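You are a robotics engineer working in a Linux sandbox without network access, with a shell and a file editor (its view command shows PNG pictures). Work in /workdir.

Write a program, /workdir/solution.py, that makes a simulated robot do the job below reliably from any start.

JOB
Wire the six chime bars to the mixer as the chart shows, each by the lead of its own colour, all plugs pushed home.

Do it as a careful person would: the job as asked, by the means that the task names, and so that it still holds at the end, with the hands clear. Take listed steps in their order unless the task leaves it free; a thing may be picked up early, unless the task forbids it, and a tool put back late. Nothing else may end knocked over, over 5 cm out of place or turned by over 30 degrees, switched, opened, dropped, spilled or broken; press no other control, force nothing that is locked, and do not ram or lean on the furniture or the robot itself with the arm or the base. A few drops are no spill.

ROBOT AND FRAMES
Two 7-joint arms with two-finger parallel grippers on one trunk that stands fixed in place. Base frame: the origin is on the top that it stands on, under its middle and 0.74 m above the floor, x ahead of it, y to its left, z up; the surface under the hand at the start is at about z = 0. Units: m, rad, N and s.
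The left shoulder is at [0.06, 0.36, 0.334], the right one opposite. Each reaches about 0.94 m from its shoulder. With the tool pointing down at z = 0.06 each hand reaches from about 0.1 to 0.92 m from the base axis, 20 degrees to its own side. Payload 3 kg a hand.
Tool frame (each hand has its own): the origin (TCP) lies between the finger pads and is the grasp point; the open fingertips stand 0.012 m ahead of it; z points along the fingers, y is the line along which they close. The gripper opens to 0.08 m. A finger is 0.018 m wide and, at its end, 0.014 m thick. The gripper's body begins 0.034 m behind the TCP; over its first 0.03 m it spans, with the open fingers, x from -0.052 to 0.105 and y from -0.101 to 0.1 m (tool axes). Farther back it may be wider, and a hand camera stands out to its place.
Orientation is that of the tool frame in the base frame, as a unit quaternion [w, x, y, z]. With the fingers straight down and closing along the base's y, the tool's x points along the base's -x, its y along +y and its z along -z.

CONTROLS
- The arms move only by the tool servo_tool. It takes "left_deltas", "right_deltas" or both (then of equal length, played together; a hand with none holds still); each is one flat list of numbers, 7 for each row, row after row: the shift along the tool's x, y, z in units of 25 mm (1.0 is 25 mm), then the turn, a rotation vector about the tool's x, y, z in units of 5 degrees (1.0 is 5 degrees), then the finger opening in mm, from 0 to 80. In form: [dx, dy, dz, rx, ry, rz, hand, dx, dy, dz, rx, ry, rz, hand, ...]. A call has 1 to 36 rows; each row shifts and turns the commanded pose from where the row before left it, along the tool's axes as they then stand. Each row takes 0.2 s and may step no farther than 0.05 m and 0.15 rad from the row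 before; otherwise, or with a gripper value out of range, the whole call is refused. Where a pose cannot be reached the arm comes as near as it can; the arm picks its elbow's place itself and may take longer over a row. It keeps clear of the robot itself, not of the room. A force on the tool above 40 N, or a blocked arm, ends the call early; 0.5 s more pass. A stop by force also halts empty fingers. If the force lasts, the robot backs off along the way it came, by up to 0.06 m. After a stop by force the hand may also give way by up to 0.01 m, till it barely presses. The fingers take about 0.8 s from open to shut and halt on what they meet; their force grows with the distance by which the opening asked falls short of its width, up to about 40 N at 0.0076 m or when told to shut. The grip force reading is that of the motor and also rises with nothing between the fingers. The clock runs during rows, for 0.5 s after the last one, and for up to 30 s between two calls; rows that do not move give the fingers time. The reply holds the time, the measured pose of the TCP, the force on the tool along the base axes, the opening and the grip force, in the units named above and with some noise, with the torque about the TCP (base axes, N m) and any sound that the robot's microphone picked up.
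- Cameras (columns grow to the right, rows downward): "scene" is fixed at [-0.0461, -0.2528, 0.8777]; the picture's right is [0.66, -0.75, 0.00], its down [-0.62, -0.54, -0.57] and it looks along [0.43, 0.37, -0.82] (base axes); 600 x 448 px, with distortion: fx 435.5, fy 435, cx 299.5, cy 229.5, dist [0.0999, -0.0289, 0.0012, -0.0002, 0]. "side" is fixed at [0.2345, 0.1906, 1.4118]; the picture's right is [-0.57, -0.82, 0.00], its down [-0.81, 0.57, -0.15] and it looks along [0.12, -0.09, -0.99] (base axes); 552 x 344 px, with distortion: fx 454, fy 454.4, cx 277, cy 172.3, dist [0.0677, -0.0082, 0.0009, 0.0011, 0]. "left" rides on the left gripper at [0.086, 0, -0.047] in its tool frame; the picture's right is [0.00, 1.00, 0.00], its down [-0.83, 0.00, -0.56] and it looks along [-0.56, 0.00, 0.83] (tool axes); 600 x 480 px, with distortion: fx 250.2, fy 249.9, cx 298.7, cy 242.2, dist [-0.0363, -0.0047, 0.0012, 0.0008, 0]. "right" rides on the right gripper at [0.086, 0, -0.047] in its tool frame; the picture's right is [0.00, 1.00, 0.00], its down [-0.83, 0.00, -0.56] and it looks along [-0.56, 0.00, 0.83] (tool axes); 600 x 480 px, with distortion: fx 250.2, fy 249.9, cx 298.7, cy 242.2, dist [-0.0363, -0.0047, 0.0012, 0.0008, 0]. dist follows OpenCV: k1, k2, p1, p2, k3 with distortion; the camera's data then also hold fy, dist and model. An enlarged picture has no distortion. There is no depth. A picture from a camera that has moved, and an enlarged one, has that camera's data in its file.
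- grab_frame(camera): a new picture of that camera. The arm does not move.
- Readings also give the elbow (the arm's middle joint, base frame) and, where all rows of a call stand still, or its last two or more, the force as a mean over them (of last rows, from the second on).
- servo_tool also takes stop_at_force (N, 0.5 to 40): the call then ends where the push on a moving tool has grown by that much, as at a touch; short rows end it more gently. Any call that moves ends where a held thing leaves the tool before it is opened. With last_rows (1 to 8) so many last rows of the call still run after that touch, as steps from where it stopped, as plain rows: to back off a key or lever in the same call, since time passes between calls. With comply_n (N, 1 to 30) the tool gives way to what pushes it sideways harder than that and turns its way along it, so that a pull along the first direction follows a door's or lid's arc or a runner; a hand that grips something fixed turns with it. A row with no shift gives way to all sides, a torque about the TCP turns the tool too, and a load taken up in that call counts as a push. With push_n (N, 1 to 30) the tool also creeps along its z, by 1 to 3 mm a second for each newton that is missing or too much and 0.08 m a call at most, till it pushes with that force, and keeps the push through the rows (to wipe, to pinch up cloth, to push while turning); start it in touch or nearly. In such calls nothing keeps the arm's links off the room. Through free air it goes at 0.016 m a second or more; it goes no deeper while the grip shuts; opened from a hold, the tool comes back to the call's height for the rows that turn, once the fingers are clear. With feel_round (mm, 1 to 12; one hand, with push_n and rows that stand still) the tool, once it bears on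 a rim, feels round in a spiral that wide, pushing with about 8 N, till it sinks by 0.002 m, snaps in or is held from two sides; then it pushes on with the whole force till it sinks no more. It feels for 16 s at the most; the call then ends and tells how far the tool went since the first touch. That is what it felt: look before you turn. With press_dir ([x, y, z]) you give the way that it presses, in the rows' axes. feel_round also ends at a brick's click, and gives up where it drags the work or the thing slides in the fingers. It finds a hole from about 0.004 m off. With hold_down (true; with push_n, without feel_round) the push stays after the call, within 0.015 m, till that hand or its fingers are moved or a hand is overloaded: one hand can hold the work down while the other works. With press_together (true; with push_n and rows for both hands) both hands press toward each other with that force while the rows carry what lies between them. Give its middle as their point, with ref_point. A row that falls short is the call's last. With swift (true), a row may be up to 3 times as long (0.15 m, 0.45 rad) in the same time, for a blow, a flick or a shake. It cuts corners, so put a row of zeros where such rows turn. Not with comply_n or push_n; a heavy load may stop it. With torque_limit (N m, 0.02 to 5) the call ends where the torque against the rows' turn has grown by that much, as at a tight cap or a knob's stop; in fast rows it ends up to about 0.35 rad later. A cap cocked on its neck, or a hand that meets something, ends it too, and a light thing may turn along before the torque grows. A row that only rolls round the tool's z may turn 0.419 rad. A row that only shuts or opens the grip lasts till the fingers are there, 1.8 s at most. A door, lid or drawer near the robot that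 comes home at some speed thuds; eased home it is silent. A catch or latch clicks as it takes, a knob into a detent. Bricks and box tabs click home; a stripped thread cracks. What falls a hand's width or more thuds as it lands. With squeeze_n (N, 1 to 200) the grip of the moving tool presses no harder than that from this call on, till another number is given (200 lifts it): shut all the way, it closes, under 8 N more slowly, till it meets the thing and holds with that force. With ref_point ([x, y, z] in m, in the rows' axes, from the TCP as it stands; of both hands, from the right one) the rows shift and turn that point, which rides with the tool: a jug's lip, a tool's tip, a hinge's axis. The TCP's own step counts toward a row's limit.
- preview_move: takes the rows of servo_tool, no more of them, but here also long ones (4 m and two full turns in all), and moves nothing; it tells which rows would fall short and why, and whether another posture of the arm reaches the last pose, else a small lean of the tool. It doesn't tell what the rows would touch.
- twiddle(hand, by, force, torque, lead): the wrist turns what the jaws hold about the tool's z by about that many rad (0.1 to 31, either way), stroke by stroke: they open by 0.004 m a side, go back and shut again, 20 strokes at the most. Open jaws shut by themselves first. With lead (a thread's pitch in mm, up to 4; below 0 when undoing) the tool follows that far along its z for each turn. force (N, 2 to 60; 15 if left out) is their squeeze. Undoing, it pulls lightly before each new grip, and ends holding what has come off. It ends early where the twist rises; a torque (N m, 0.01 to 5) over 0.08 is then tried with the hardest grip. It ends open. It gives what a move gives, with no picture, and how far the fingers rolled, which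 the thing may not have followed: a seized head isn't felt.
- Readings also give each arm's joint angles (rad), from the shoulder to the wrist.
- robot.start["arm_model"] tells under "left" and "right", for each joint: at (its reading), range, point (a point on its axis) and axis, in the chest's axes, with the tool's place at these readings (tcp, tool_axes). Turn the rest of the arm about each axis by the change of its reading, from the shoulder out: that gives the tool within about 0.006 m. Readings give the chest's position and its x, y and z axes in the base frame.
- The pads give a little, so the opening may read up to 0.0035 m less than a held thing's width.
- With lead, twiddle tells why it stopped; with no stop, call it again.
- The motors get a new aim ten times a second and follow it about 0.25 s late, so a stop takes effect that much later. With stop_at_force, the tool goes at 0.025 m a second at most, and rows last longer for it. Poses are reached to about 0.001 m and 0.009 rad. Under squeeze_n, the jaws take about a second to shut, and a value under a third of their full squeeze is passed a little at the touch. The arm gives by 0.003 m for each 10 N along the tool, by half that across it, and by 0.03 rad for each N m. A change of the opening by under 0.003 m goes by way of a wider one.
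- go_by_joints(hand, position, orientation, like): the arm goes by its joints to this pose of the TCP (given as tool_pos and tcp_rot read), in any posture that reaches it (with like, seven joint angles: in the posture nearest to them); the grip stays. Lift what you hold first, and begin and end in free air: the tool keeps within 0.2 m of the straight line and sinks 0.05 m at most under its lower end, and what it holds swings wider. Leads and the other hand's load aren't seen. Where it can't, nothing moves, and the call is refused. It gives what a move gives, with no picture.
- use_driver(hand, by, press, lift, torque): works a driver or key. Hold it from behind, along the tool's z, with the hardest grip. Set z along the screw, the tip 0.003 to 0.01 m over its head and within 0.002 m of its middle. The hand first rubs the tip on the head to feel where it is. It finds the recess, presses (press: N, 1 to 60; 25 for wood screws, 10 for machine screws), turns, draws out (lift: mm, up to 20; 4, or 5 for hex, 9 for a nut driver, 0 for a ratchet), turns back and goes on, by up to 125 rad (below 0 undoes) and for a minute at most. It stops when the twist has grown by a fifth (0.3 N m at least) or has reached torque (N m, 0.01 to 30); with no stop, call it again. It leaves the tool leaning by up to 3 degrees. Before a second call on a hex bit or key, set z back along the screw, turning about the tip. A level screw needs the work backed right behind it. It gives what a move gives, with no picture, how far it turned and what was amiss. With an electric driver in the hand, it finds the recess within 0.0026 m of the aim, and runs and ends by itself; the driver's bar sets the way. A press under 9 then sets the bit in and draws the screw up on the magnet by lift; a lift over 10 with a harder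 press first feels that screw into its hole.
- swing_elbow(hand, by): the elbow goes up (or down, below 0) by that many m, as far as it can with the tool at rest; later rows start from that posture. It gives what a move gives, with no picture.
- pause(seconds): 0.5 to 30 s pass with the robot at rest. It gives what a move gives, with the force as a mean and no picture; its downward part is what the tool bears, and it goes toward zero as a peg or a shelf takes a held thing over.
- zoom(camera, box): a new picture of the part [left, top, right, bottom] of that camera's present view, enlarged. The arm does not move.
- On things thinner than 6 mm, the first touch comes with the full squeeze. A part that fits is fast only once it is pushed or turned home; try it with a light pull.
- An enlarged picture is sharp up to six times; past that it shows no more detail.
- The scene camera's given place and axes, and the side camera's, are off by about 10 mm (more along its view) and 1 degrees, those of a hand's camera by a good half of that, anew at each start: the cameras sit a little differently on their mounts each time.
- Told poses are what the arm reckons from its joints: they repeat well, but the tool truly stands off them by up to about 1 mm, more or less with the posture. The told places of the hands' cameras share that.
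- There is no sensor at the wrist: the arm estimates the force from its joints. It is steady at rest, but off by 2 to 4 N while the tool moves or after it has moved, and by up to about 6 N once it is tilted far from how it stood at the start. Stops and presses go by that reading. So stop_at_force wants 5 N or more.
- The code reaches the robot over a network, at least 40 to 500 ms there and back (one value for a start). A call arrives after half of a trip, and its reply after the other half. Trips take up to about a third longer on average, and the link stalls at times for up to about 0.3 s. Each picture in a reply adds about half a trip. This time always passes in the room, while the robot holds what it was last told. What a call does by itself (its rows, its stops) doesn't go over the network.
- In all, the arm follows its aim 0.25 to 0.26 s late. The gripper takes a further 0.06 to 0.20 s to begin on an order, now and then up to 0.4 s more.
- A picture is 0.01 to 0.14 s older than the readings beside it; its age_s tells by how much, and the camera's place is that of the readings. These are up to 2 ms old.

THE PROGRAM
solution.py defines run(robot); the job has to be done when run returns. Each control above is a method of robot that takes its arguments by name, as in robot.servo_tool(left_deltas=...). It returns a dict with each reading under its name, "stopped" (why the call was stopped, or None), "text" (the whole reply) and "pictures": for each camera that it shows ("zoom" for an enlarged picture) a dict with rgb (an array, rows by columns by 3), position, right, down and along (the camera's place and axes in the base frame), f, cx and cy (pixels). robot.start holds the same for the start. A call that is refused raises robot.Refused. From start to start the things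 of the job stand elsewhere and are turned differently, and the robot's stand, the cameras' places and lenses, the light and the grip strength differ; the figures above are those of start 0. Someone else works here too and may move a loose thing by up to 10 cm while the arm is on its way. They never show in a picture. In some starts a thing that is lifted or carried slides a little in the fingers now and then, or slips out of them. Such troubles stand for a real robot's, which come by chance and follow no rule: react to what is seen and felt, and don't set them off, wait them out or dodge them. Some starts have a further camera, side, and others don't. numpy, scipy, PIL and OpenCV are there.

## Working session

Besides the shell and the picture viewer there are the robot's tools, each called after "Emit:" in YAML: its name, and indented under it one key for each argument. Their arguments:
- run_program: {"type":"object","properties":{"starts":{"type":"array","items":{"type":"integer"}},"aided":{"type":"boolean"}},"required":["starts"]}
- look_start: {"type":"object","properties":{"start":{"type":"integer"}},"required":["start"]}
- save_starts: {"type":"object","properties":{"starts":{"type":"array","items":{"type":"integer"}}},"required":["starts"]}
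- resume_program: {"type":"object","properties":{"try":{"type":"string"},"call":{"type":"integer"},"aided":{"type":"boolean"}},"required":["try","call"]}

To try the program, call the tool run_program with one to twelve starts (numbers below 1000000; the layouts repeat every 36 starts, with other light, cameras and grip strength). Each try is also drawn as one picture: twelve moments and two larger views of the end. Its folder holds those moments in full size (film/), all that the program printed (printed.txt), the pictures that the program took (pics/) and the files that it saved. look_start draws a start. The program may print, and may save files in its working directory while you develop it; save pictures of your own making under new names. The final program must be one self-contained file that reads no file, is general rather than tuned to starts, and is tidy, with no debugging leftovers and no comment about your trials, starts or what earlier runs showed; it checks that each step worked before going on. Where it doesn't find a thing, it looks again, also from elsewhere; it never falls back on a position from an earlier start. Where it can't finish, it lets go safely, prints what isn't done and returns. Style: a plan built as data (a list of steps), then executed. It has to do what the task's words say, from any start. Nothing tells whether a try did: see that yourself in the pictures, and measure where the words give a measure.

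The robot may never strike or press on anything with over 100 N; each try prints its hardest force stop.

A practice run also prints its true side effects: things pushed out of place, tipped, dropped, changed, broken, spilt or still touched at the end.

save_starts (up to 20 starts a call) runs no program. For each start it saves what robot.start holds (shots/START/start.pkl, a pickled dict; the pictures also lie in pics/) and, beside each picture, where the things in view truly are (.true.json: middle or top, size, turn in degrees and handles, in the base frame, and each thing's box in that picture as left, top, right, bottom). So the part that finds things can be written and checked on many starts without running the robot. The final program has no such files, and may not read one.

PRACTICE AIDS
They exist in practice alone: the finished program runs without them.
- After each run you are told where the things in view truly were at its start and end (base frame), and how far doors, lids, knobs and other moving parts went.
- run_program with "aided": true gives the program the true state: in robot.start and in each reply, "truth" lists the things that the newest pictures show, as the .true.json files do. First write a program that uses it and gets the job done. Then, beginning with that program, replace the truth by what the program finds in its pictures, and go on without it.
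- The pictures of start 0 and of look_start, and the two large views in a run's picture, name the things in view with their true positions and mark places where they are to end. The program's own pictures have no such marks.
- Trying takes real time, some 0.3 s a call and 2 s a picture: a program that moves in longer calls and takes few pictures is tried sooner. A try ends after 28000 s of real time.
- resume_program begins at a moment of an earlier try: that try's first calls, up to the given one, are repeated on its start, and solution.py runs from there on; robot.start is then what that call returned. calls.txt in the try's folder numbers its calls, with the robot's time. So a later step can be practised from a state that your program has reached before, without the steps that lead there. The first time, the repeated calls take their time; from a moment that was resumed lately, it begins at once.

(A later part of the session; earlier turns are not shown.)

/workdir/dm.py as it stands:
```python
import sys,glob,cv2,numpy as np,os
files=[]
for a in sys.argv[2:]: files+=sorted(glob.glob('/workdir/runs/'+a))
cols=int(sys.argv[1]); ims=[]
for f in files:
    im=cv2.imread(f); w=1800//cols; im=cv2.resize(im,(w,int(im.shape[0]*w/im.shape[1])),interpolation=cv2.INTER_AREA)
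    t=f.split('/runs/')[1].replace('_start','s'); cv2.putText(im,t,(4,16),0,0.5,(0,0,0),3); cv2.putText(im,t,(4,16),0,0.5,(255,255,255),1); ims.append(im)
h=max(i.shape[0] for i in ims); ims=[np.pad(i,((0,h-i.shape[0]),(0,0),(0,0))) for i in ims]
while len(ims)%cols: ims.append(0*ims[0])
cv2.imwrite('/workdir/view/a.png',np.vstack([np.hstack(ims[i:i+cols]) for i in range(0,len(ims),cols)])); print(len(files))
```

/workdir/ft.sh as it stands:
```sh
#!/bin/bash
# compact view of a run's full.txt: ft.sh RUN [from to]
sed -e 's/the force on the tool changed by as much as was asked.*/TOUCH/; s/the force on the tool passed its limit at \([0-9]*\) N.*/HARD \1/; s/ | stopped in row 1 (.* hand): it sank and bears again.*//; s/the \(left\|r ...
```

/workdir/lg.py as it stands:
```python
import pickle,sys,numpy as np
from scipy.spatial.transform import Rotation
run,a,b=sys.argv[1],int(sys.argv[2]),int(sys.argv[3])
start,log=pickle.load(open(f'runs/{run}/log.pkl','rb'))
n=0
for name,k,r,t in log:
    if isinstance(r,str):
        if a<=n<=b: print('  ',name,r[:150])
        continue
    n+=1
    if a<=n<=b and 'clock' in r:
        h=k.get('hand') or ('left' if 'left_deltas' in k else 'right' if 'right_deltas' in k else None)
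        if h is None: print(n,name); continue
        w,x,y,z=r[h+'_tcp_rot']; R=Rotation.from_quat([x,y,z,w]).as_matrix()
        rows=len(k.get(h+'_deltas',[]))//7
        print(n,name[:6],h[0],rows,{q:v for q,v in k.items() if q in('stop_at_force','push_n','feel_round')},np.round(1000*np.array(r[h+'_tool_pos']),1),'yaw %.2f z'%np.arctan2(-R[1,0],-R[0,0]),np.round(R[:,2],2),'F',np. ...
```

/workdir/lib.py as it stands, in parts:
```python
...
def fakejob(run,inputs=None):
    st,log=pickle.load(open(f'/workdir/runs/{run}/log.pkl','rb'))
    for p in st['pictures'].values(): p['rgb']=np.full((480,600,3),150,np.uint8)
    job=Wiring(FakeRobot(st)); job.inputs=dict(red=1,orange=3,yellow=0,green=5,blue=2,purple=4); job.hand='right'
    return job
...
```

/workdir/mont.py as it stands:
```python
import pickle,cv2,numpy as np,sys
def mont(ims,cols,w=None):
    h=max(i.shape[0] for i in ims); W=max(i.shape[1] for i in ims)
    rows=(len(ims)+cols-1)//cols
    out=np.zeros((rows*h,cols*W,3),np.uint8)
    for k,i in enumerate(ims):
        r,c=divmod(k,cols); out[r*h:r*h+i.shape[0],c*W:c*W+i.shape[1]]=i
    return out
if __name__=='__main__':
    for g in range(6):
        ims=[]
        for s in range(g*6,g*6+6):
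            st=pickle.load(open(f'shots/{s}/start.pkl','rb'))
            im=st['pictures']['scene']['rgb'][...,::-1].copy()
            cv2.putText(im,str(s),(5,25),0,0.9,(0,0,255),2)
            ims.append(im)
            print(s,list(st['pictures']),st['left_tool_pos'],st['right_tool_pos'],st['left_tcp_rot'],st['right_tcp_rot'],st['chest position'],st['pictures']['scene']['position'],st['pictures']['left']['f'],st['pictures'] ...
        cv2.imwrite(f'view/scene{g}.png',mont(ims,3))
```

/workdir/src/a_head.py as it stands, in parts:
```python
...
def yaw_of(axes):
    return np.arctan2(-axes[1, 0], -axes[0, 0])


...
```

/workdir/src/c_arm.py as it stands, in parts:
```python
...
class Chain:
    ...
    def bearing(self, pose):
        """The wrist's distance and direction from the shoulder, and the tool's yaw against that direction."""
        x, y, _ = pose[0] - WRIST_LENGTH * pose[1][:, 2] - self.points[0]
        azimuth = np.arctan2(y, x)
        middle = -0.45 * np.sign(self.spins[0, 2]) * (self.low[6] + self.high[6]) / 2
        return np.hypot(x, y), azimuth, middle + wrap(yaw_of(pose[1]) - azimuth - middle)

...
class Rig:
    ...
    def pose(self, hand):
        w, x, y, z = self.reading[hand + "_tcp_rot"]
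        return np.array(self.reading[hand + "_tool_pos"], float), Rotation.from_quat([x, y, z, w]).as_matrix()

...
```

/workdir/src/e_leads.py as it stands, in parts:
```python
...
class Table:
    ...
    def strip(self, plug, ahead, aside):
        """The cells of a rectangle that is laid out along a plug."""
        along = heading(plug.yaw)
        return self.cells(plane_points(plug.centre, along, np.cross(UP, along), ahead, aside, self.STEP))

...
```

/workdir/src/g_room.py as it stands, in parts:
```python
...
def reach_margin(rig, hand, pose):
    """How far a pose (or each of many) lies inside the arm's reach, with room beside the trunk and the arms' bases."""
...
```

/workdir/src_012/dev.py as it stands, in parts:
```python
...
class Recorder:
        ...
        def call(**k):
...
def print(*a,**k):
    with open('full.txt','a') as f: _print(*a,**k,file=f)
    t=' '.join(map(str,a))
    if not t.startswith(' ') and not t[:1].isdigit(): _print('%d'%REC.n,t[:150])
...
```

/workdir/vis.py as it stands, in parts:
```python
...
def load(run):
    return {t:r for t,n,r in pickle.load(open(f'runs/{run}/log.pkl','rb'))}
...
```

View /workdir/view/a.png

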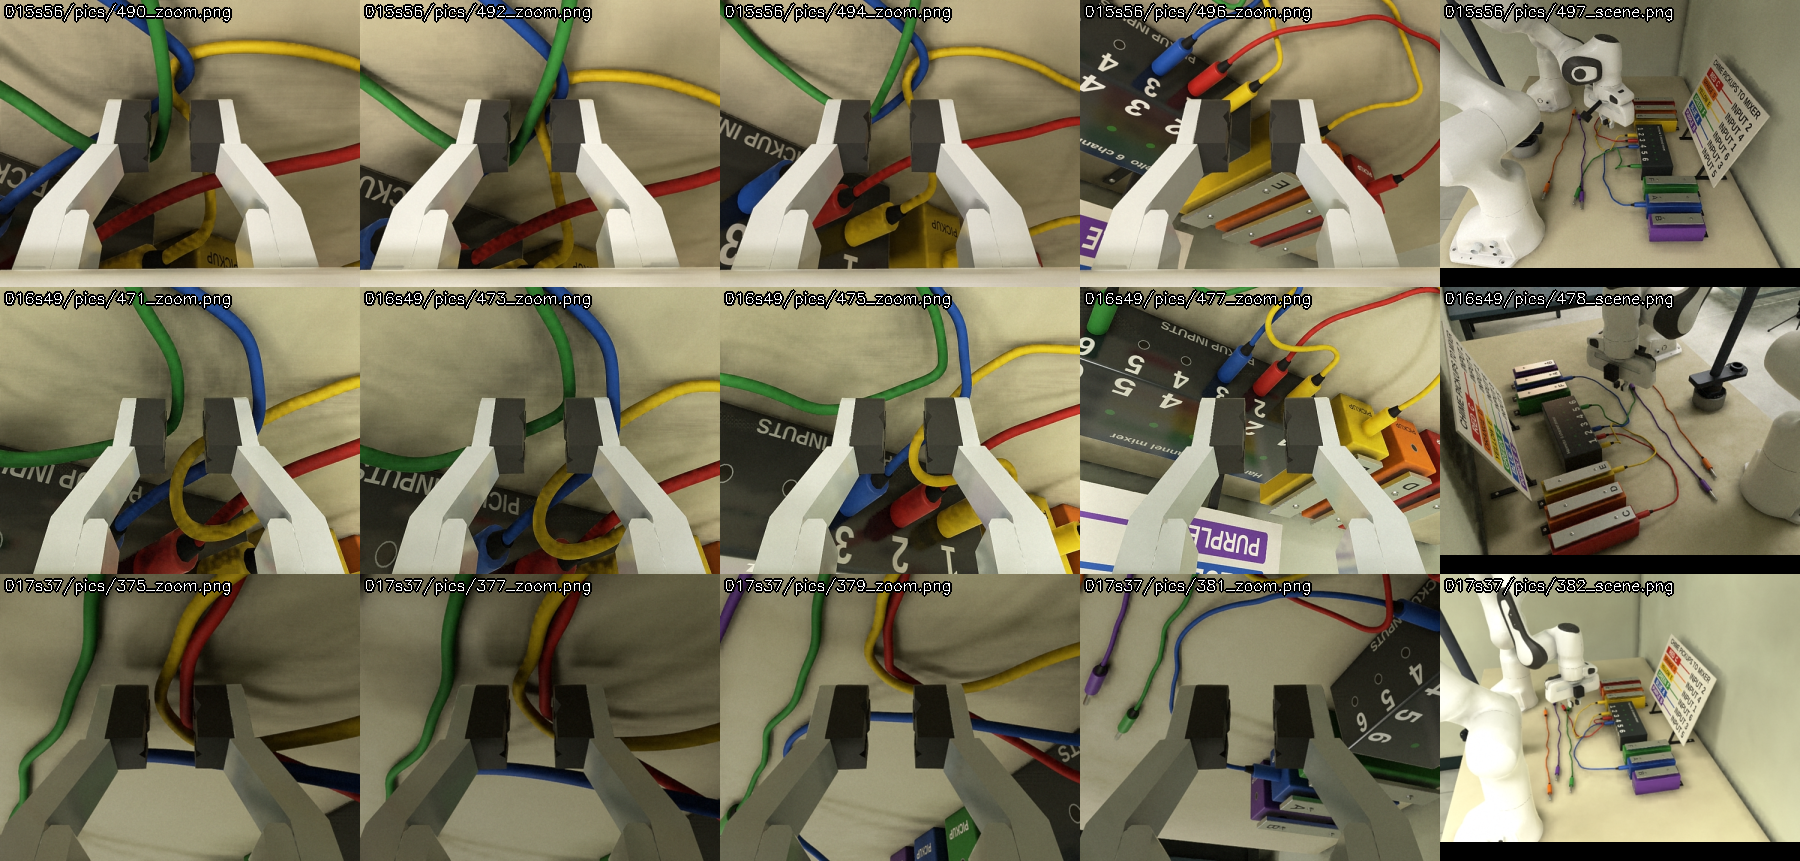

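```bash
cd /workdir && ./py lg.py 013_start49 328 334; echo; ./py lg.py 013_start80 497 501; echo; ./py lg.py 013_start47 518 523; grep -h "passed its limit" runs/013_start49/full.txt runs/013_start47/full.txt | head -3; grep -h "changed by as much" runs/013_start49/full.txt | head -3
```

```text
328 servo_ l 2 {} [296.8  52.4 140.3] yaw 1.91 z [-0. -0. -1.] F [-1.  1.  0.] T [-0.1  0.   0. ] w 0.0139 
330 servo_ l 6 {} [296.4  53.   37. ] yaw 1.91 z [-0. -0. -1.] F [-1.  1.  1.] T [-0.1  0.   0.1] w 0.0139 
331 servo_ l 11 {'stop_at_force': 8} [296.9  53.5  12.4] yaw 1.91 z [ 0. -0. -1.] F [-1.  1.  1.] T [ 0.  -0.1  0. ] w 0.0139 stopped in row 11 (left hand): the force
332 servo_ l 1 {} [296.6  52.2  13.3] yaw 1.91 z [ 0. -0. -1.] F [-1.  1.  1.] T [ 0.1 -0.  -0. ] w 0.0139 
333 servo_ l 3 {} [296.6  52.3  13.2] yaw 1.91 z [ 0. -0. -1.] F [-1.  1.  1.] T [ 0.1 -0.  -0. ] w 0.0036 
334 servo_ l 5 {'stop_at_force': 12} [289.3  80.7  31.7] yaw 1.91 z [ 0. -0. -1.] F [ 1.  0. -1.] T [-0. -0.  0.] w 0.0036 

498 servo_ r 6 {} [159.4 160.2  36.9] yaw -2.03 z [ 0. -0. -1.] F [ 1. -0.  0.] T [-0.1  0.1  0.1] w 0.0141 
499 servo_ r 11 {'stop_at_force': 8} [159.3 161.2  12.5] yaw -2.03 z [ 0. -0. -1.] F [ 1. -1.  0.] T [0.2 0.  0. ] w 0.0141 stopped in row 11 (right hand): the forc
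500 servo_ r 1 {} [158.2 159.8  13.2] yaw -2.03 z [ 0. -0. -1.] F [ 2. -1. -1.] T [0.  0.1 0.1] w 0.0141 
501 servo_ r 3 {} [158.3 160.   13.2] yaw -2.03 z [ 0. -0. -1.] F [ 1. -1. -0.] T [-0.   0.1  0.1] w 0.0027 

519 servo_ r 6 {} [173.3 208.4  37.1] yaw 1.67 z [ 0. -0. -1.] F [ 1. -0.  1.] T [0.1 0.  0. ] w 0.0139 
520 servo_ r 11 {'stop_at_force': 8} [173.5 208.7  12.9] yaw 1.67 z [ 0. -0. -1.] F [ 0. -1.  0.] T [ 0.  -0.1 -0.2] w 0.0139 stopped in row 11 (right hand): the forc
521 servo_ r 1 {} [173.7 208.8  13.8] yaw 1.67 z [ 0. -0. -1.] F [ 0. -1. -0.] T [ 0.  -0.2 -0.2] w 0.0139 
522 servo_ r 3 {} [173.7 208.8  13.7] yaw 1.68 z [ 0. -0. -1.] F [-0. -1.  0.] T [-0.  -0.2 -0.1] w 0.003 
523 servo_ r 9 {'stop_at_force': 12} [208.7 148.2  32. ] yaw 1.68 z [ 0. -0. -1.] F [ 0. -0. -0.] T [-0.2  0.1  0. ] w 0.003 
  # 331 660.5 servo_tool stopped in row 11 (left hand): the force on the tool passed its limit at 40 N (the readings are from after the stop); the commanded pose is now the measured one
  # 419 851.2 go_by_joints stopped (right hand): the force on the tool passed its limit at 46 N (the readings are from after the stop); the commanded pose is now the measured one
  # 520 922.3 servo_tool stopped in row 11 (right hand): the force on the tool passed its limit at 40 N (the readings are from after the stop); the commanded pose is now the measured one
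  # 207 402.8 servo_tool stopped in row 8 (left hand): the force on the tool changed by as much as was asked; the commanded pose now lies on the row's line, as far along as the tool got
  # 225 438.8 servo_tool stopped in row 8 (right hand): the force on the tool changed by as much as was asked; the commanded pose now lies on the row's line, as far along as the tool got
  # 347 689.4 servo_tool stopped in row 11 (left hand): the force on the tool changed by as much as was asked; the commanded pose now lies on the row's line, as far along as the tool got
```

```bash
cd /workdir && ./ft.sh 013_start80 160 260 | grep -v "seated\|was \[\|mouth"; ./py lg.py 013_start80 170 182
```

```text
165 t=319 plug input 2 left red [-117  -74    7] at [-117  -69    4] pitch -0.00 cost 1.0 [0 0]
  170 close red [330.2 130.8   5.5] [-0.694 -0.72  -0.022] score 0.88
  grip [0.3336 0.1344 0.0158] 0.024 1.0 short 0.0010
  # 174 337.0 row 1 : TOUCH
wire the red lead: the plug was held back on its way
183 t=350 plug input 2 left red [-120  -73    7] at [-120  -68    4] pitch -0.00 cost 1.0 [0 0]
  188 close red [329.9 133.9   5.7] [-0.698 -0.716  0.012] score 0.84
  grip [0.3334 0.1375 0.0158] 0.024 1.0 short 0.0006
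  # 192 368.1 row 1 : TOUCH
wire the red lead: the plug was held back on its way
201 t=381 drag left red [-120  -36    7] at [-119  144    1] pitch -0.00 cost 3.8 [-20  35]
  # 206 395.2 row 11 : TOUCH
  pinch 0.0033 0.0013
217 t=417 plug input 2 left red [-122  -36    7] at [-124  -31    4] pitch -0.00 cost 1.0 [0 0]
  222 close red [352.9 159.5   4.8] [-0.568 -0.822  0.033] score 0.90
  grip [0.3557 0.1636 0.0158] 0.024 1.0 short 0.0008
  # 226 437.4 row 1 : TOUCH
wire the red lead: the plug was held back on its way
235 t=450 plug input 2 left red [-124  -38    7] at [-125  -33    4] pitch -0.00 cost 1.0 [0 0]
  240 close red [351.7 160.1   5.1] [-0.57  -0.822  0.013] score 0.84
  grip [0.3546 0.1642 0.0158] 0.024 1.0 short 0.0011
  # 244 468.2 row 1 : TOUCH
wire the red lead: the plug was held back on its way
253 t=482 drag left red [-212  -16    7] at [-134    8    1] pitch -0.00 cost 4.6 [-87  23]
  # 258 494.5 row 8 : TOUCH
  pinch 0.0030 0.0058
171 servo_ l 3 {} [333.4 134.7  39.7] yaw -2.33 z [ 0.  0. -1.] F [-0.  1.  3.] T [ 0.  -0.   0.2] w 0.024 
172 servo_ l 8 {'stop_at_force': 8} [333.8 134.1  16.8] yaw -2.34 z [ 0.  0. -1.] F [-1.  1.  3.] T [-0.  -0.   0.1] w 0.024 
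173 servo_ l 4 {} [333.9 134.   16.7] yaw -2.34 z [ 0.  0. -1.] F [1. 0. 8.] T [ 0.1 -0.   0.2] w 0.0126 
174 servo_ l 4 {'stop_at_force': 12} [333.9 134.   16.9] yaw -2.34 z [ 0.  0. -1.] F [0. 1. 0.] T [-0.1  0.   0.1] w 0.0126 stopped in row 1 (left hand): the force 
175 servo_ l 2 {} [333.9 134.5  16.8] yaw -2.34 z [-0.  0. -1.] F [1. 1. 0.] T [0.  0.1 0.2] w 0.0216 
176 servo_ l 9 {} [333.9 134.5 109.5] yaw -2.34 z [-0.  0. -1.] F [-0.  1. -1.] T [-0.1 -0.1 -0. ] w 0.0216 
177 servo_ l 2 {} [333.9 134.5 109.4] yaw -2.34 z [-0.  0. -1.] F [-0.  1. -1.] T [-0.1 -0.2  0. ] w 0.0216 
178 servo_ l 3 {} [333.9 134.5 109.4] yaw -2.34 z [-0.  0. -1.] F [-0.  1. -1.] T [-0.1 -0.2  0. ] w 0.0216 
179 servo_ l 1 {} [334.  134.6 139.6] yaw -2.34 z [ 0.  0. -1.] F [-1.  1.  1.] T [ 0.1 -0.2  0. ] w 0.0216 
180 go_by_ l 0 {} [383.1 183.  359.3] yaw -0.78 z [-0.22  0.22 -0.95] F [0. 0. 3.] T [-0.  -0.2 -0.2] w 0.0216 
181 pause
```

```bash
cd /workdir && cat > exp/touch.py <<'EOF'
import pickle,glob,numpy as np
from scipy.spatial.transform import Rotation
for run in sorted(glob.glob('runs/01[23]_*')):
    start,log=pickle.load(open(run+'/log.pkl','rb')); out=[]
    for name,k,r,t in log:
        if isinstance(r,str) or name!='servo_tool' or k.get('stop_at_force')!=8: continue
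        h='left' if 'left_deltas' in k else 'right'
        if len(k[h+'_deltas'])//7!=11: continue
        w,x,y,z=r[h+'_tcp_rot']; R=Rotation.from_quat([x,y,z,w]).as_matrix()
        low=r[h+'_tool_pos'][2]+0.012*R[2,2]-0.009*abs(R[2,0])
        s=r['stopped'] or 'row -- '
        out.append('%s%.1f/%s%s'%(h[0],1000*low,s.split('row ')[1][:2].strip(),'!' if 'limit' in s else ''))
    print(run[5:],' '.join(out))
EOF
python3 exp/touch.py
```

```text
012_start11 
012_start13 
012_start18 
012_start24 
012_start7 
012_start9 
013_start37 l0.4/11 r2.1/11 l7.9/6 l0.3/11 l0.4/-- l0.4/11 l0.1/11 l4.6/7 l4.4/9 r0.4/--
013_start38 r0.8/11
013_start42 l4.3/10 l4.7/7 l0.5/-- r0.3/--
013_start43 l0.3/11 l0.3/11 l4.5/7 l4.7/7 l0.4/11 l0.2/11 r0.1/11 l0.5/11
013_start47 l0.7/-- l0.7/11 l0.7/-- r0.6/11 l0.8/11 r0.9/11!
013_start49 r0.6/-- l0.4/-- l0.6/-- l0.5/-- l4.8/8 l0.4/11! l0.3/11 r0.1/11 r0.4/11 r0.3/11 r0.7/-- r0.4/--
013_start51 l0.6/11 l0.6/11 r0.5/11
013_start56 r0.2/-- r0.2/-- r0.4/11 r4.9/9 r0.5/-- r0.4/11 l0.5/11 l0.9/11 r0.6/--
013_start58 l0.0/--
013_start66 l0.3/-- l0.3/-- l0.4/11 l0.3/-- r0.3/--
013_start69 r0.3/11 r8.1/7 r4.6/9 r4.3/7 l0.2/-- l0.3/-- l0.4/-- l0.5/-- l0.3/11 l0.1/-- l0.5/-- l0.5/-- r0.2/10
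013_start80 l0.5/11 l0.3/11 l4.8/8 l0.4/11 r0.3/11 r0.5/11! r0.5/-- r0.4/-- r0.5/-- r0.5/-- l0.2/11
```

```bash
cd /workdir && for s in 43 42 69 37; do echo "=== $s"; ./ft.sh 013_start$s | grep -B4 "didn't get the" | cut -c1-150; done
```

```text
=== 43
  seated [1.2 0.7 0. ]
227 t=417 drag left blue [-175   17    7] at [-159   37    1] pitch -0.00 cost 5.1 [ -32 -116]
  # 232 427.6 row 7 : TOUCH
  pinch 0.0000 0.0054
wire the blue lead: the fingers didn't get the blue cable
241 t=439 drag left blue [-172   -5    7] at [-162   16    1] pitch -0.00 cost 5.5 [ -37 -135]
  # 246 450.5 row 7 : TOUCH
  pinch 0.0000 0.0058
wire the blue lead: the fingers didn't get the blue cable
=== 42
  seated [ 1.4 -0.4  0. ]
241 t=524 drag left blue [-150    5    7] at [-145  -73    1] pitch -0.00 cost 3.0 [   0 -130]
  # 246 536.0 row 10 : TOUCH
  pinch 0.0000 0.0049
wire the blue lead: the fingers didn't get the blue cable
255 t=548 drag left blue [-256  -60    7] at [-151   63    1] pitch -0.00 cost 4.6 [-110 -191]
  # 260 559.7 row 7 : TOUCH
  pinch 0.0000 0.0053
wire the blue lead: the fingers didn't get the blue cable
=== 69
  pinch 0.0036 0.0012
199 t=346 drag right blue [-138 -101    7] at [-142   51    1] pitch -0.00 cost 4.5 [   0 -210]
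  # 204 355.7 row 7 : TOUCH
  pinch 0.0000 0.0085
wire the blue lead: the fingers didn't get the blue cable
213 t=366 drag right blue [-135  -91    7] at [-144   32    1] pitch -0.00 cost 4.6 [   0 -200]
  # 218 375.5 row 9 : TOUCH
  pinch 0.0000 0.0044
wire the blue lead: the fingers didn't get the blue cable
227 t=386 drag right blue [-134 -114    7] at [-160  -36    1] pitch -0.00 cost 5.4 [  59 -222]
  # 232 394.9 row 7 : TOUCH
  pinch 0.0000 0.0049
wire the blue lead: the fingers didn't get the blue cable
=== 37
  # 468 858.8 left hand out of reach, approached as far as the arm can: row 1 (row 1: joint 4 at its end (1 is at the shoulder); short by 0.028 m and 
472 t=863 drag left green [ -70 -188   13] at [ -70 -188    1] pitch -0.00 cost 4.4 [-98  69]
  # 477 873.8 row 11 : TOUCH
  pinch 0.0000 0.0013
wire the green lead: the fingers didn't get the green cable
486 t=885 drag left green [-148   41   13] at [-148   41    1] pitch -0.00 cost 4.3 [ -52 -108]
  # 491 895.4 row 7 : TOUCH
  pinch 0.0000 0.0053
wire the green lead: the fingers didn't get the green cable
```

```bash
cd /workdir && cat > pic_at.py <<'EOF'
import sys,glob,pickle
# pic_at.py RUN call... -> paths (relative to runs/) of the zoom pictures taken by the first zoom call at or after each call number
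run=sys.argv[1]; start,log=pickle.load(open(f'/workdir/runs/{run}/log.pkl','rb'))
pics=sorted(glob.glob(f'/workdir/runs/{run}/pics/*_zoom.png'),key=lambda p:int(p.split('/')[-1].split('_')[0])); n=0; z=0; m={}
for name,k,r,t in log:
    if isinstance(r,str): continue
    n+=1
    if name=='zoom': m[n]=pics[z]; z+=1
for c in map(int,sys.argv[2:]): print(m[min(k for k in m if k>=c)].replace('/workdir/runs/',''))
EOF
python3 dm.py 4 013_start43/map227.png $(python3 pic_at.py 013_start43 228) 013_start42/map241.png $(python3 pic_at.py 013_start42 242) 013_start42/map255.png $(python3 pic_at.py 013_start42 256) 013_start69/map199.png $(python3 pic_at.py 013_start69 200) 013_start69/map227.png $(python3 pic_at.py 013_start69 228) 013_start37/map486.png $(python3 pic_at.py 013_start37 487)
```

```text
12
```

View /workdir/view/a.png

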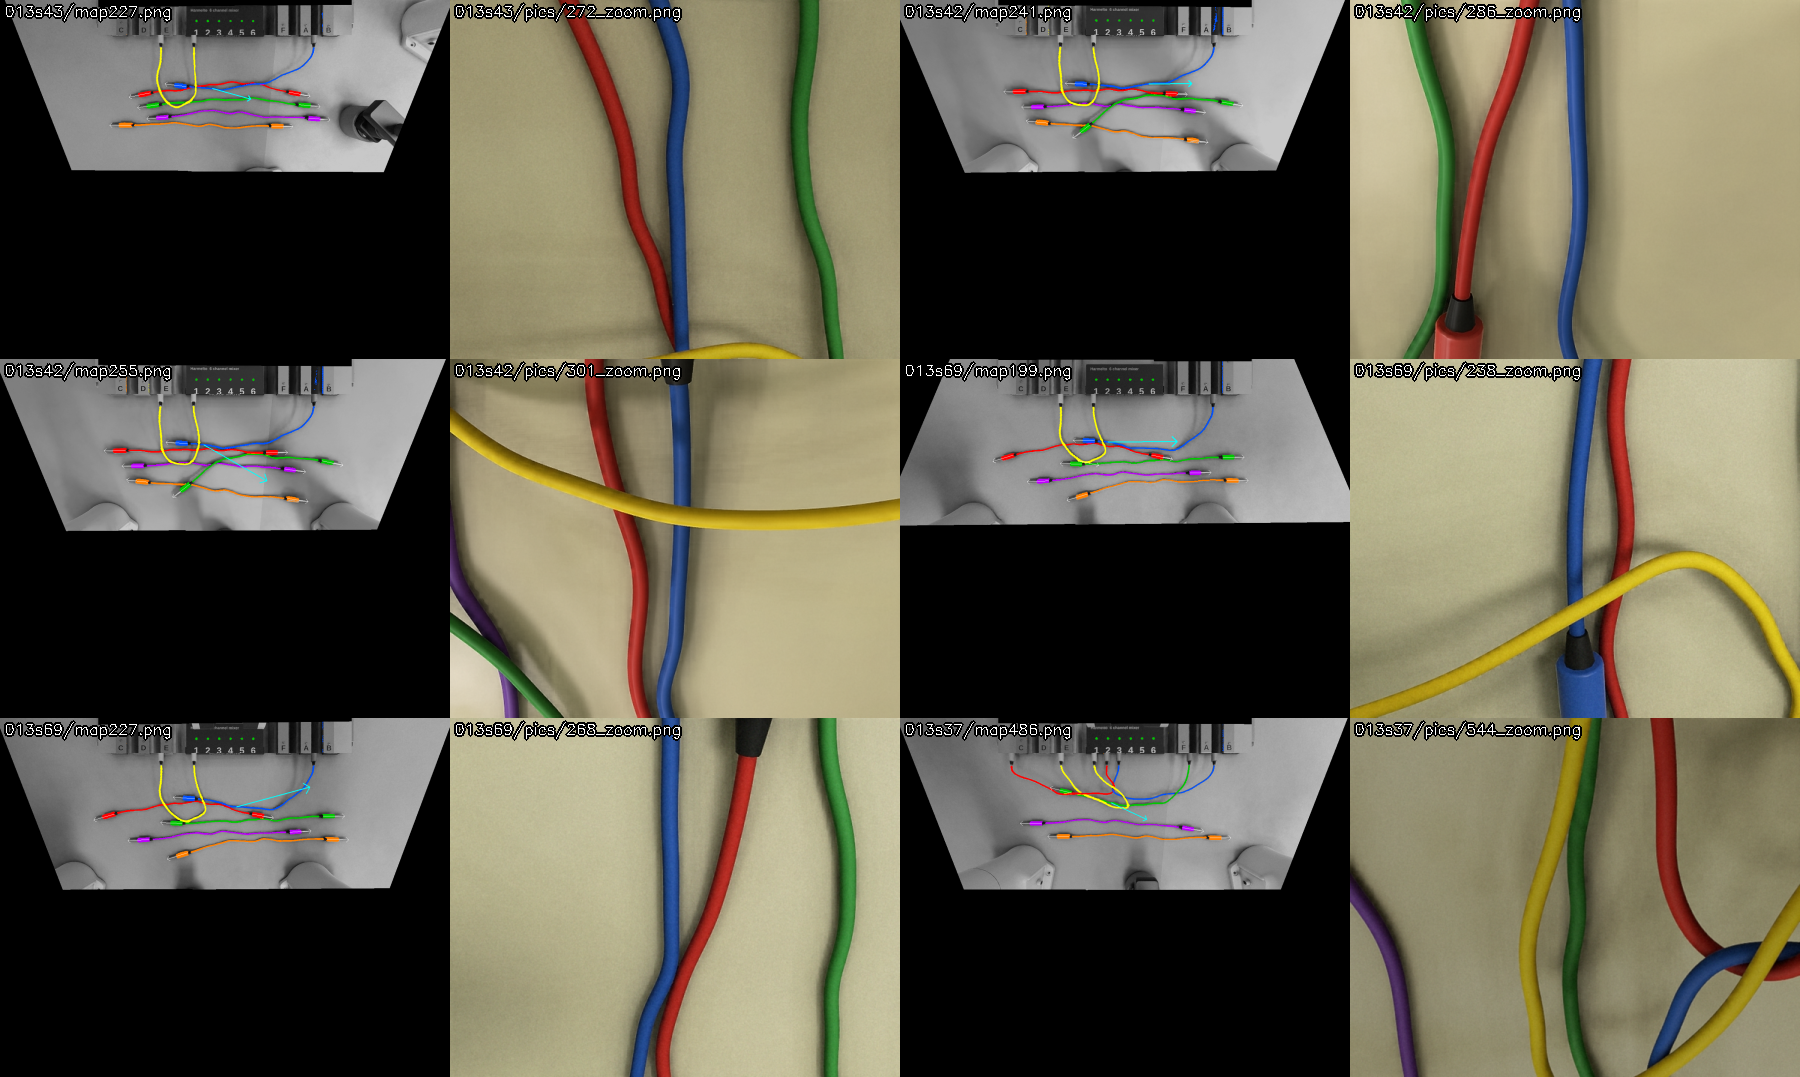

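```bash
cd /workdir && ./ft.sh 013_start80 615 645 | cut -c1-200 | grep -v "was \[\|mouth"; echo; ./ft.sh 013_start49 436 490 | grep -v "was \[\|mouth"; echo; ./ft.sh 013_start38 222 236; echo; ./ft.sh 013_start56 485 498; grep -h "out of reach" runs/013_*/full.txt | cut -c1-330 | sed 's/approached as far as the arm can//' | head -30
```

```text
620 t=1308 plug input 4 left orange [-201  -69    7] at [-201  -64    2] pitch -0.00 cost 1.0 [0 0]
  # 626 1322.5 left hand out of reach, approached as far as the arm can: row 1 (row 1: the arm would meet the robot's body; short by 0.024 m and 0.0 rad)
wire the orange lead: the left hand didn't get over the orange plug
634 t=1333 plug input 4 left orange [-200  -68    7] at [-199  -63    2] pitch -0.00 cost 1.0 [0 0]
  # 639 1343.3 left hand out of reach, approached as far as the arm can: row 1 (row 1: the arm would meet the robot's body; short by 0.017 m and 0.0 rad)
wire the orange lead: the left hand didn't get over the orange plug

438 t=884 plug the green bar right green [-165 -150    7] at [-162 -153    2] pitch -0.00 cost 0.0 [0 0]
  # 442 891.9 right hand out of reach, approached as far as the arm can: row 2 (row 2: the arm would meet the robot's body; short by 0.018 m and 0.0 rad)
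wire the green lead: the right hand didn't get over the green plug
451 t=903 plug the green bar right green [-165 -150    7] at [-161 -153    2] pitch -0.00 cost 0.0 [0 0]
  # 455 911.4 right hand out of reach, approached as far as the arm can: row 2 (row 2: the arm would meet the robot's body; short by 0.01 m and 0.0 rad)
wire the green lead: the right hand didn't get over the green plug
464 t=923 drag right green [-137 -158    7] at [-131 -183    1] pitch -0.00 cost 0.9 [29 -8]
  # 470 936.9 row 11 : TOUCH
  pinch 0.0036 0.0010
480 t=952 plug the green bar right green [-142 -188    7] at [-137 -189    2] pitch -0.00 cost 0.0 [0 0]
  # 484 960.2 right hand out of reach, approached as far as the arm can: row 1 (row 1: the arm would meet the robot's body; short by 0.025 m and 0.017 rad)
wire the green lead: the right hand didn't get over the green plug

226 t=419 plug the yellow bar left yellow [-148  228    7] at [-143  227    2] pitch -0.00 cost 1.3 [0 0]
  231 close yellow [310.4 228.6   6.6] [-0.929  0.369  0.001] score 0.88
  # 232 433.4 left hand out of reach, approached as far as the arm can: row 1 (row 1: joint 4 at its end (1 is at the shoulder); short by 0.015 m and 0.0 rad)
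wire the yellow lead: the left hand didn't get down to the table

  486 seated purple [ 393.  -101.9   35. ] [ 1.     0.007 -0.001] score 0.89
  seated [ 0.9  0.2 -0. ]
491 t=960 drag left purple [-209  -51    7] at [-159 -236    1] pitch -0.00 cost 2.8 [-61 232]
  # 496 976.1 left hand out of reach, approached as far as the arm can: row 2 (row 2: the arm would meet the robot's body; short by 0.01 m and 0.0 rad)
wire the purple lead: the left hand didn't get down to the table
  # 108 191.9 servo_tool left hand out of reach, : row 3 (row 3: the arm would meet the robot's body; short by 0.019 m and 0.0 rad)
  # 109 193.7 servo_tool left hand out of reach, : row 1 (row 1: the arm would meet the robot's body; short by 0.01 m and 0.0 rad)
  # 467 857.8 servo_tool left hand out of reach, : row 2 (row 2: joint 4 at its end (1 is at the shoulder); short by 0.006 m and 0.0 rad)
  # 468 858.8 servo_tool left hand out of reach, : row 1 (row 1: joint 4 at its end (1 is at the shoulder); short by 0.028 m and 0.0 rad)
  # 232 433.4 servo_tool left hand out of reach, : row 1 (row 1: joint 4 at its end (1 is at the shoulder); short by 0.015 m and 0.0 rad)
  # 108 170.7 servo_tool left hand out of reach, : row 2 (row 2: joint 4 at its end (1 is at the shoulder); short by 0.004 m and 0.0 rad)
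  # 109 171.6 servo_tool left hand out of reach, : row 1 (row 1: joint 4 at its end (1 is at the shoulder); short by 0.028 m and 0.0 rad)
  # 139 227.2 servo_tool left hand out of reach, : row 3 (row 3: the arm would meet the robot's body; short by 0.024 m and 0.0 rad)
  # 140 228.0 servo_tool left hand out of reach, : row 1 (row 1: the arm would meet the robot's body; short by 0.032 m and 0.0 rad)
  # 442 891.9 servo_tool right hand out of reach, : row 2 (row 2: the arm would meet the robot's body; short by 0.018 m and 0.0 rad)
  # 455 911.4 servo_tool right hand out of reach, : row 2 (row 2: the arm would meet the robot's body; short by 0.01 m and 0.0 rad)
  # 484 960.2 servo_tool right hand out of reach, : row 1 (row 1: the arm would meet the robot's body; short by 0.025 m and 0.017 rad)
  # 87 132.9 servo_tool right hand out of reach, : row 2 (row 2: joint 4 at its end (1 is at the shoulder); short by 0.005 m and 0.0 rad)
  # 88 133.6 servo_tool right hand out of reach, : row 1 (row 1: joint 4 at its end (1 is at the shoulder); short by 0.027 m and 0.0 rad)
  # 496 976.1 servo_tool left hand out of reach, : row 2 (row 2: the arm would meet the robot's body; short by 0.01 m and 0.0 rad)
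  # 54 75.4 servo_tool left hand out of reach, : row 2 (row 2: joint 4 at its end (1 is at the shoulder); short by 0.005 m and 0.0 rad)
  # 55 79.9 servo_tool right hand out of reach, : row 2 (row 2: joint 4 at its end (1 is at the shoulder); short by 0.005 m and 0.0 rad)
  # 626 1322.5 servo_tool left hand out of reach, : row 1 (row 1: the arm would meet the robot's body; short by 0.024 m and 0.0 rad)
  # 639 1343.3 servo_tool left hand out of reach, : row 1 (row 1: the arm would meet the robot's body; short by 0.017 m and 0.0 rad)
```

```bash
cd /workdir && cat > exp/body.py <<'EOF'
from lib import *
import sys
for run in sorted(glob.glob('runs/01[23]_*')):
    start_,log=pickle.load(open(run+'/log.pkl','rb')); n=0; job=None
    for name,k,r,t in log:
        if isinstance(r,str): continue
        n+=1
        if name=='servo_tool' and 'out of reach' in r['text']:
            job=job or fakejob(run[5:])
            h='left' if 'left_deltas' in k else 'right'
            job.rig.reading=r; p=job.rig.pose(h)
            why='body' if 'body' in r['text'] else 'j4' if 'joint 4' in r['text'] else '?'
            sh=job.rig.chain[h].points[0]
            print(run[5:],n,h,why,np.round(p[0],3),'yaw %.2f'%yaw_of(p[1]),'margin %.3f'%reach_margin(job.rig,h,p),'bearing',np.round(job.rig.chain[h].bearing(p),2),'j',np.round(r[h+'_joint angles'],2),'sh',np.round(sh[:2],2))
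EOF
./py exp/body.py
```

```text
012_start11 128 right j4 [ 0.336 -0.282  0.058] yaw -0.00 margin 0.021 bearing [ 0.29  0.28 -0.28] j [-0.09  0.06  0.26  3.03 -0.37  0.05  0.54] sh [ 0.06 -0.36]
012_start11 129 right j4 [ 0.336 -0.281  0.061] yaw -0.00 margin 0.021 bearing [ 0.29  0.28 -0.28] j [-0.33  0.05  0.49  3.03 -0.39  0.07  0.55] sh [ 0.06 -0.36]
012_start13 404 left ? [ 0.244 -0.242  0.036] yaw 1.16 margin 0.024 bearing [ 0.63 -1.28  2.44] j [ 1.83  0.82 -0.58  1.84  0.67  0.69  2.03] sh [0.06 0.36]
012_start13 407 left ? [ 0.244 -0.242  0.046] yaw 1.16 margin 0.024 bearing [ 0.63 -1.28  2.44] j [ 1.79  0.78 -0.53  1.85  0.6   0.68  2.07] sh [0.06 0.36]
012_start13 408 left ? [ 0.244 -0.242  0.046] yaw 1.16 margin 0.024 bearing [ 0.63 -1.28  2.44] j [ 1.79  0.78 -0.53  1.85  0.6   0.68  2.07] sh [0.06 0.36]
012_start13 799 right body [0.123 0.165 0.14 ] yaw -1.05 margin -0.000 bearing [ 0.53  1.45 -2.51] j [ 2.46  0.47 -0.99  2.27  0.62  0.7   2.07] sh [ 0.06 -0.36]
012_start24 79 left body [ 0.27  -0.322  0.014] yaw 0.01 margin 0.008 bearing [ 0.71 -1.27  1.28] j [ 1.26  0.96  0.01  1.45 -0.02  0.74  1.29] sh [0.06 0.36]
012_start24 90 left body [ 0.267 -0.312  0.013] yaw -0.01 margin 0.007 bearing [ 0.7  -1.27  1.27] j [ 1.26  0.92  0.01  1.51 -0.01  0.71  1.27] sh [0.06 0.36]
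012_start24 113 left body [ 0.27  -0.386  0.018] yaw -0.00 margin 0.008 bearing [ 0.78 -1.3   1.29] j [ 1.28  1.19  0.02  0.98 -0.02  0.97  1.3 ] sh [0.06 0.36]
012_start24 123 left body [ 0.27  -0.387  0.018] yaw 0.00 margin 0.008 bearing [ 0.78 -1.3   1.3 ] j [ 1.24  1.19  0.1   0.98 -0.11  0.97  1.34] sh [0.06 0.36]
012_start24 133 left body [ 0.272 -0.365  0.018] yaw 0.01 margin 0.013 bearing [ 0.76 -1.29  1.29] j [ 1.24  1.09  0.08  1.17 -0.09  0.89  1.33] sh [0.06 0.36]
012_start24 143 left body [ 0.269 -0.387  0.018] yaw 0.00 margin 0.007 bearing [ 0.78 -1.3   1.3 ] j [ 1.23  1.2   0.12  0.98 -0.13  0.97  1.35] sh [0.06 0.36]
012_start24 185 left body [ 0.272 -0.365  0.018] yaw -0.00 margin 0.013 bearing [ 0.75 -1.29  1.28] j [ 1.2   1.1   0.13  1.17 -0.14  0.88  1.35] sh [0.06 0.36]
012_start24 426 left body [ 0.297 -0.245  0.033] yaw 1.37 margin 0.073 bearing [ 0.65 -1.2   2.56] j [ 1.85  0.95 -0.73  1.73  0.85  0.8   2.07] sh [0.06 0.36]
012_start24 427 left body [ 0.297 -0.245  0.033] yaw 1.37 margin 0.073 bearing [ 0.65 -1.2   2.56] j [ 1.85  0.95 -0.73  1.73  0.85  0.8   2.07] sh [0.06 0.36]
013_start37 108 left body [0.335 0.187 0.061] yaw -0.00 margin 0.017 bearing [ 0.28 -0.66  0.65] j [-1.03  0.56  1.27  2.84 -1.83  0.59  1.92] sh [0.06 0.36]
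013_start37 109 left body [0.335 0.186 0.091] yaw -0.00 margin 0.017 bearing [ 0.28 -0.66  0.66] j [-0.61  0.02  0.96  2.88 -1.48  0.1   1.81] sh [0.06 0.36]
013_start37 467 left j4 [0.314 0.255 0.055] yaw -0.00 margin 0.010 bearing [ 0.28 -0.39  0.39] j [-0.14  0.08  0.33  3.04 -0.66  0.04  0.85] sh [0.06 0.36]
013_start37 468 left j4 [0.314 0.254 0.055] yaw -0.00 margin 0.009 bearing [ 0.28 -0.4   0.39] j [-0.14  0.08  0.33  3.04 -0.66  0.04  0.85] sh [0.06 0.36]
013_start38 232 left j4 [0.316 0.226 0.072] yaw 2.76 margin 0.023 bearing [ 0.29 -0.48 -3.04] j [ 1.76 -0.06 -1.44  3.03 -0.48  0.14 -2.71] sh [0.06 0.36]
013_start47 108 left j4 [0.305 0.222 0.058] yaw -0.00 margin 0.015 bearing [ 0.28 -0.51  0.51] j [-0.1   0.07  0.43  3.03 -0.59  0.05  0.92] sh [0.06 0.36]
013_start47 109 left j4 [0.305 0.222 0.058] yaw 0.00 margin 0.014 bearing [ 0.28 -0.51  0.51] j [-0.1   0.07  0.43  3.03 -0.59  0.05  0.92] sh [0.06 0.36]
013_start47 139 left body [0.361 0.268 0.076] yaw 3.14 margin 0.009 bearing [ 0.27 -0.34 -2.81] j [ 1.37  0.17 -1.23  3.01 -0.79 -0.18 -2.19] sh [0.06 0.36]
013_start47 140 left body [0.361 0.268 0.076] yaw 3.14 margin 0.009 bearing [ 0.27 -0.34 -2.81] j [ 1.37  0.17 -1.24  3.01 -0.79 -0.18 -2.19] sh [0.06 0.36]
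013_start49 442 right body [ 0.248 -0.154  0.123] yaw 2.42 margin 0.012 bearing [0.28 0.84 1.58] j [ 1.64 -0.53 -1.12  3.03 -0.98  0.58 -0.95] sh [ 0.06 -0.36]
013_start49 455 right body [ 0.248 -0.153  0.116] yaw 2.42 margin 0.014 bearing [0.28 0.83 1.59] j [ 1.66 -0.47 -1.13  3.03 -0.95  0.52 -0.97] sh [ 0.06 -0.36]
013_start49 484 right body [ 0.273 -0.189  0.161] yaw 2.93 margin 0.006 bearing [0.27 0.68 2.25] j [ 1.47 -0.87 -1.1   3.03 -1.03  0.92 -1.58] sh [ 0.06 -0.36]
013_start51 87 right j4 [ 0.341 -0.367  0.057] yaw 0.00 margin 0.014 bearing [ 0.28 -0.02  0.02] j [-0.58  0.07  0.38  3.03 -0.56  0.05  0.37] sh [ 0.06 -0.36]
013_start51 88 right j4 [ 0.341 -0.367  0.058] yaw -0.00 margin 0.015 bearing [ 0.28 -0.03  0.02] j [-0.6   0.07  0.41  3.04 -0.53  0.05  0.34] sh [ 0.06 -0.36]
013_start56 496 left body [ 0.247 -0.287  0.109] yaw -1.23 margin 0.006 bearing [ 0.67 -1.29  0.06] j [ 0.75  0.78  0.62  1.68 -0.56  0.87  0.39] sh [0.06 0.36]
013_start58 54 left j4 [0.341 0.338 0.057] yaw 0.00 margin 0.015 bearing [ 0.28 -0.08  0.08] j [ 0.6   0.07 -0.35  3.03  0.55  0.05 -0.3 ] sh [0.06 0.36]
013_start69 55 right j4 [ 0.293 -0.199  0.057] yaw 0.00 margin 0.017 bearing [ 0.28  0.6  -0.6 ] j [ 1.09  0.07 -0.33  3.03  0.48  0.04  0.27] sh [ 0.06 -0.36]
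013_start80 626 left body [0.279 0.197 0.159] yaw -2.41 margin 0.008 bearing [ 0.27 -0.64 -1.77] j [ 1.44 -0.84 -1.1   3.03 -1.02  0.9  -1.1 ] sh [0.06 0.36]
013_start80 639 left body [0.281 0.196 0.152] yaw -2.42 margin 0.009 bearing [ 0.27 -0.64 -1.78] j [ 1.43 -0.78 -1.1   3.03 -1.02  0.84 -1.12] sh [0.06 0.36]
```

```bash
cd /workdir && ./ft.sh 013_start66 295 400 | grep -v "was \[\|mouth\|seated"; echo; ./ft.sh 013_start69 395 600 | grep -v "was \[\|mouth\|seated\|TOUCH\|pinch"; ls runs/013_start69/map* | tail -16 | xargs -n1 basename | tr '\n' ' '
```

```text
  # 296 539.7 went [0.0191, -0.0004, -0.0004] | heard: snap
304 t=547 plug the green bar left green [-150 -190    7] at [-151 -185    4] pitch -0.00 cost 1.0 [0 0]
  309 close green [ 260.1 -235.2    6.8] [ 0.213 -0.975  0.059] score 0.83
wire the green lead: no room for the fingers at the green plug
318 t=564 plug the green bar left green [-149 -189    7] at [-151 -184    4] pitch -0.00 cost 1.0 [0 0]
  323 close green [ 260.  -235.2    6.7] [ 0.217 -0.974  0.066] score 0.72
wire the green lead: no room for the fingers at the green plug
332 t=580 plug input 6 right green [-198  262    7] at [-197  257    2] pitch -0.00 cost 0.0 [0 0]
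  338 close green [211.8 213.7   5.5] [-0.208  0.978  0.011] score 0.83
  grip [0.2129 0.2088 0.0139] 0.024 0.0 short 0.0003
  345 held green [-4.3  0.6  8.2] [-1.    -0.    -0.007] score 0.87
  # 349 628.3 went [0.0136, 0.0003, -0.0004] | heard: snap
357 t=636 plug the green bar left green [-144 -181    7] at [-147 -172    4] pitch -0.00 cost 1.5 [0 0]
  363 close green [ 266.7 -227.6    7.4] [ 0.326 -0.937  0.124] score 0.83
wire the green lead: no room for the fingers at the green plug
372 t=656 drag left green [-141 -254    7] at [-178 -114    1] pitch -0.00 cost 1.5 [  0 -80]
  pinch 0.0032 0.0012
391 t=683 drag left green [-178  -20    7] at [-182 -132    1] pitch -0.00 cost 2.2 [ -1 240]
  # 396 693.3 row 11 : TOUCH
  pinch 0.0032 0.0016

  # 396 714.7 went [0.0223, 0.0, 0.0001] | heard: snap
404 t=722 plug input 5 right purple [-261  246    7] at [-261  241    2] pitch -0.00 cost 0.0 [0 0]
  409 close purple [199.2 143.8   4.8] [-0.058  0.998  0.006] score 0.88
  grip [0.1995 0.1389 0.014 ] 0.024 0.0 short -0.0001
  416 held purple [-4.7 -0.7  8.2] [-1.     0.007 -0.001] score 0.84
  # 420 764.3 went [0.0184, -0.0002, -0.0005] | heard: snap
428 t=772 drag left purple [-219  -60    7] at [-245  -84    1] pitch -0.00 cost 4.1 [120 208]
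444 t=805 drag left purple [-229   33    7] at [-166   93    1] pitch -0.00 cost 1.4 [-106   29]
459 t=829 drag left purple [-195    2    7] at [-225   99    1] pitch -0.00 cost 2.7 [ 64 -64]
474 t=851 drag left purple [-208  -27    7] at [-171   41    1] pitch -0.00 cost 2.3 [-15 -26]
489 t=872 drag left purple [-182  -10    7] at [-186   17    1] pitch -0.00 cost 2.3 [26 15]
504 t=893 drag left purple [-192  -35    7] at [-125  124    1] pitch -0.00 cost 1.7 [-21 -21]
wire the purple lead: the purple lead is still not wired
521 t=916 plug the purple bar right purple [-198  -34    7] at [-197  -30    2] pitch -0.00 cost 0.0 [0 0]
  528 close purple [ 261.6 -135.     5.5] [-0.285 -0.959  0.008] score 0.88
  grip [ 0.2631 -0.1302  0.014 ] 0.024 0.0 short 0.0003
  535 held purple [-4.5 -0.9  8.3] [-1.    -0.005 -0.012] score 0.84
  # 539 965.4 went [0.0228, 0.0001, -0.0009] | heard: snap
547 t=974 drag right orange [-246  115    7] at [-292   43    1] pitch -0.00 cost 0.9 [80  0]
562 t=998 plug the orange bar right orange [-242  128    7] at [-240  124    2] pitch -0.00 cost 0.0 [0 0]
  567 close orange [218.7  25.8   5.6] [-0.342  0.94  -0.002] score 0.87
  grip [0.2204 0.0211 0.014 ] 0.024 0.0 short -0.0005
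  574 held orange [-4.7 -0.8  7.6] [-1.     0.005 -0.   ] score 0.82
  # 578 1035.8 went [0.0291, 0.0002, -0.0016] | heard: snap
586 t=1044 plug input 4 left orange [-237 -102    7] at [-236  -97    2] pitch -0.00 cost 0.0 [0 0]
  592 close orange [ 221.9 -202.9    4.9] [-0.169 -0.985  0.014] score 0.87
  grip [ 0.2227 -0.198   0.0139] 0.024 0.0 short 0.0003
  599 held orange [-3.8 -1.3  8.7] [-1.    -0.001 -0.008] score 0.84
map289.png map314.png map339.png map355.png map379.png map404.png map428.png map444.png map459.png map474.png map489.png map504.png map521.png map547.png map562.png map586.png 
```

```bash
cd /workdir && python3 dm.py 3 013_start69/map4{04,28,44,59,74,89}.png 013_start69/map5{04,21}.png 013_start66/map{304,372,391}.png $(python3 pic_at.py 013_start66 305)
```

```text
12
```

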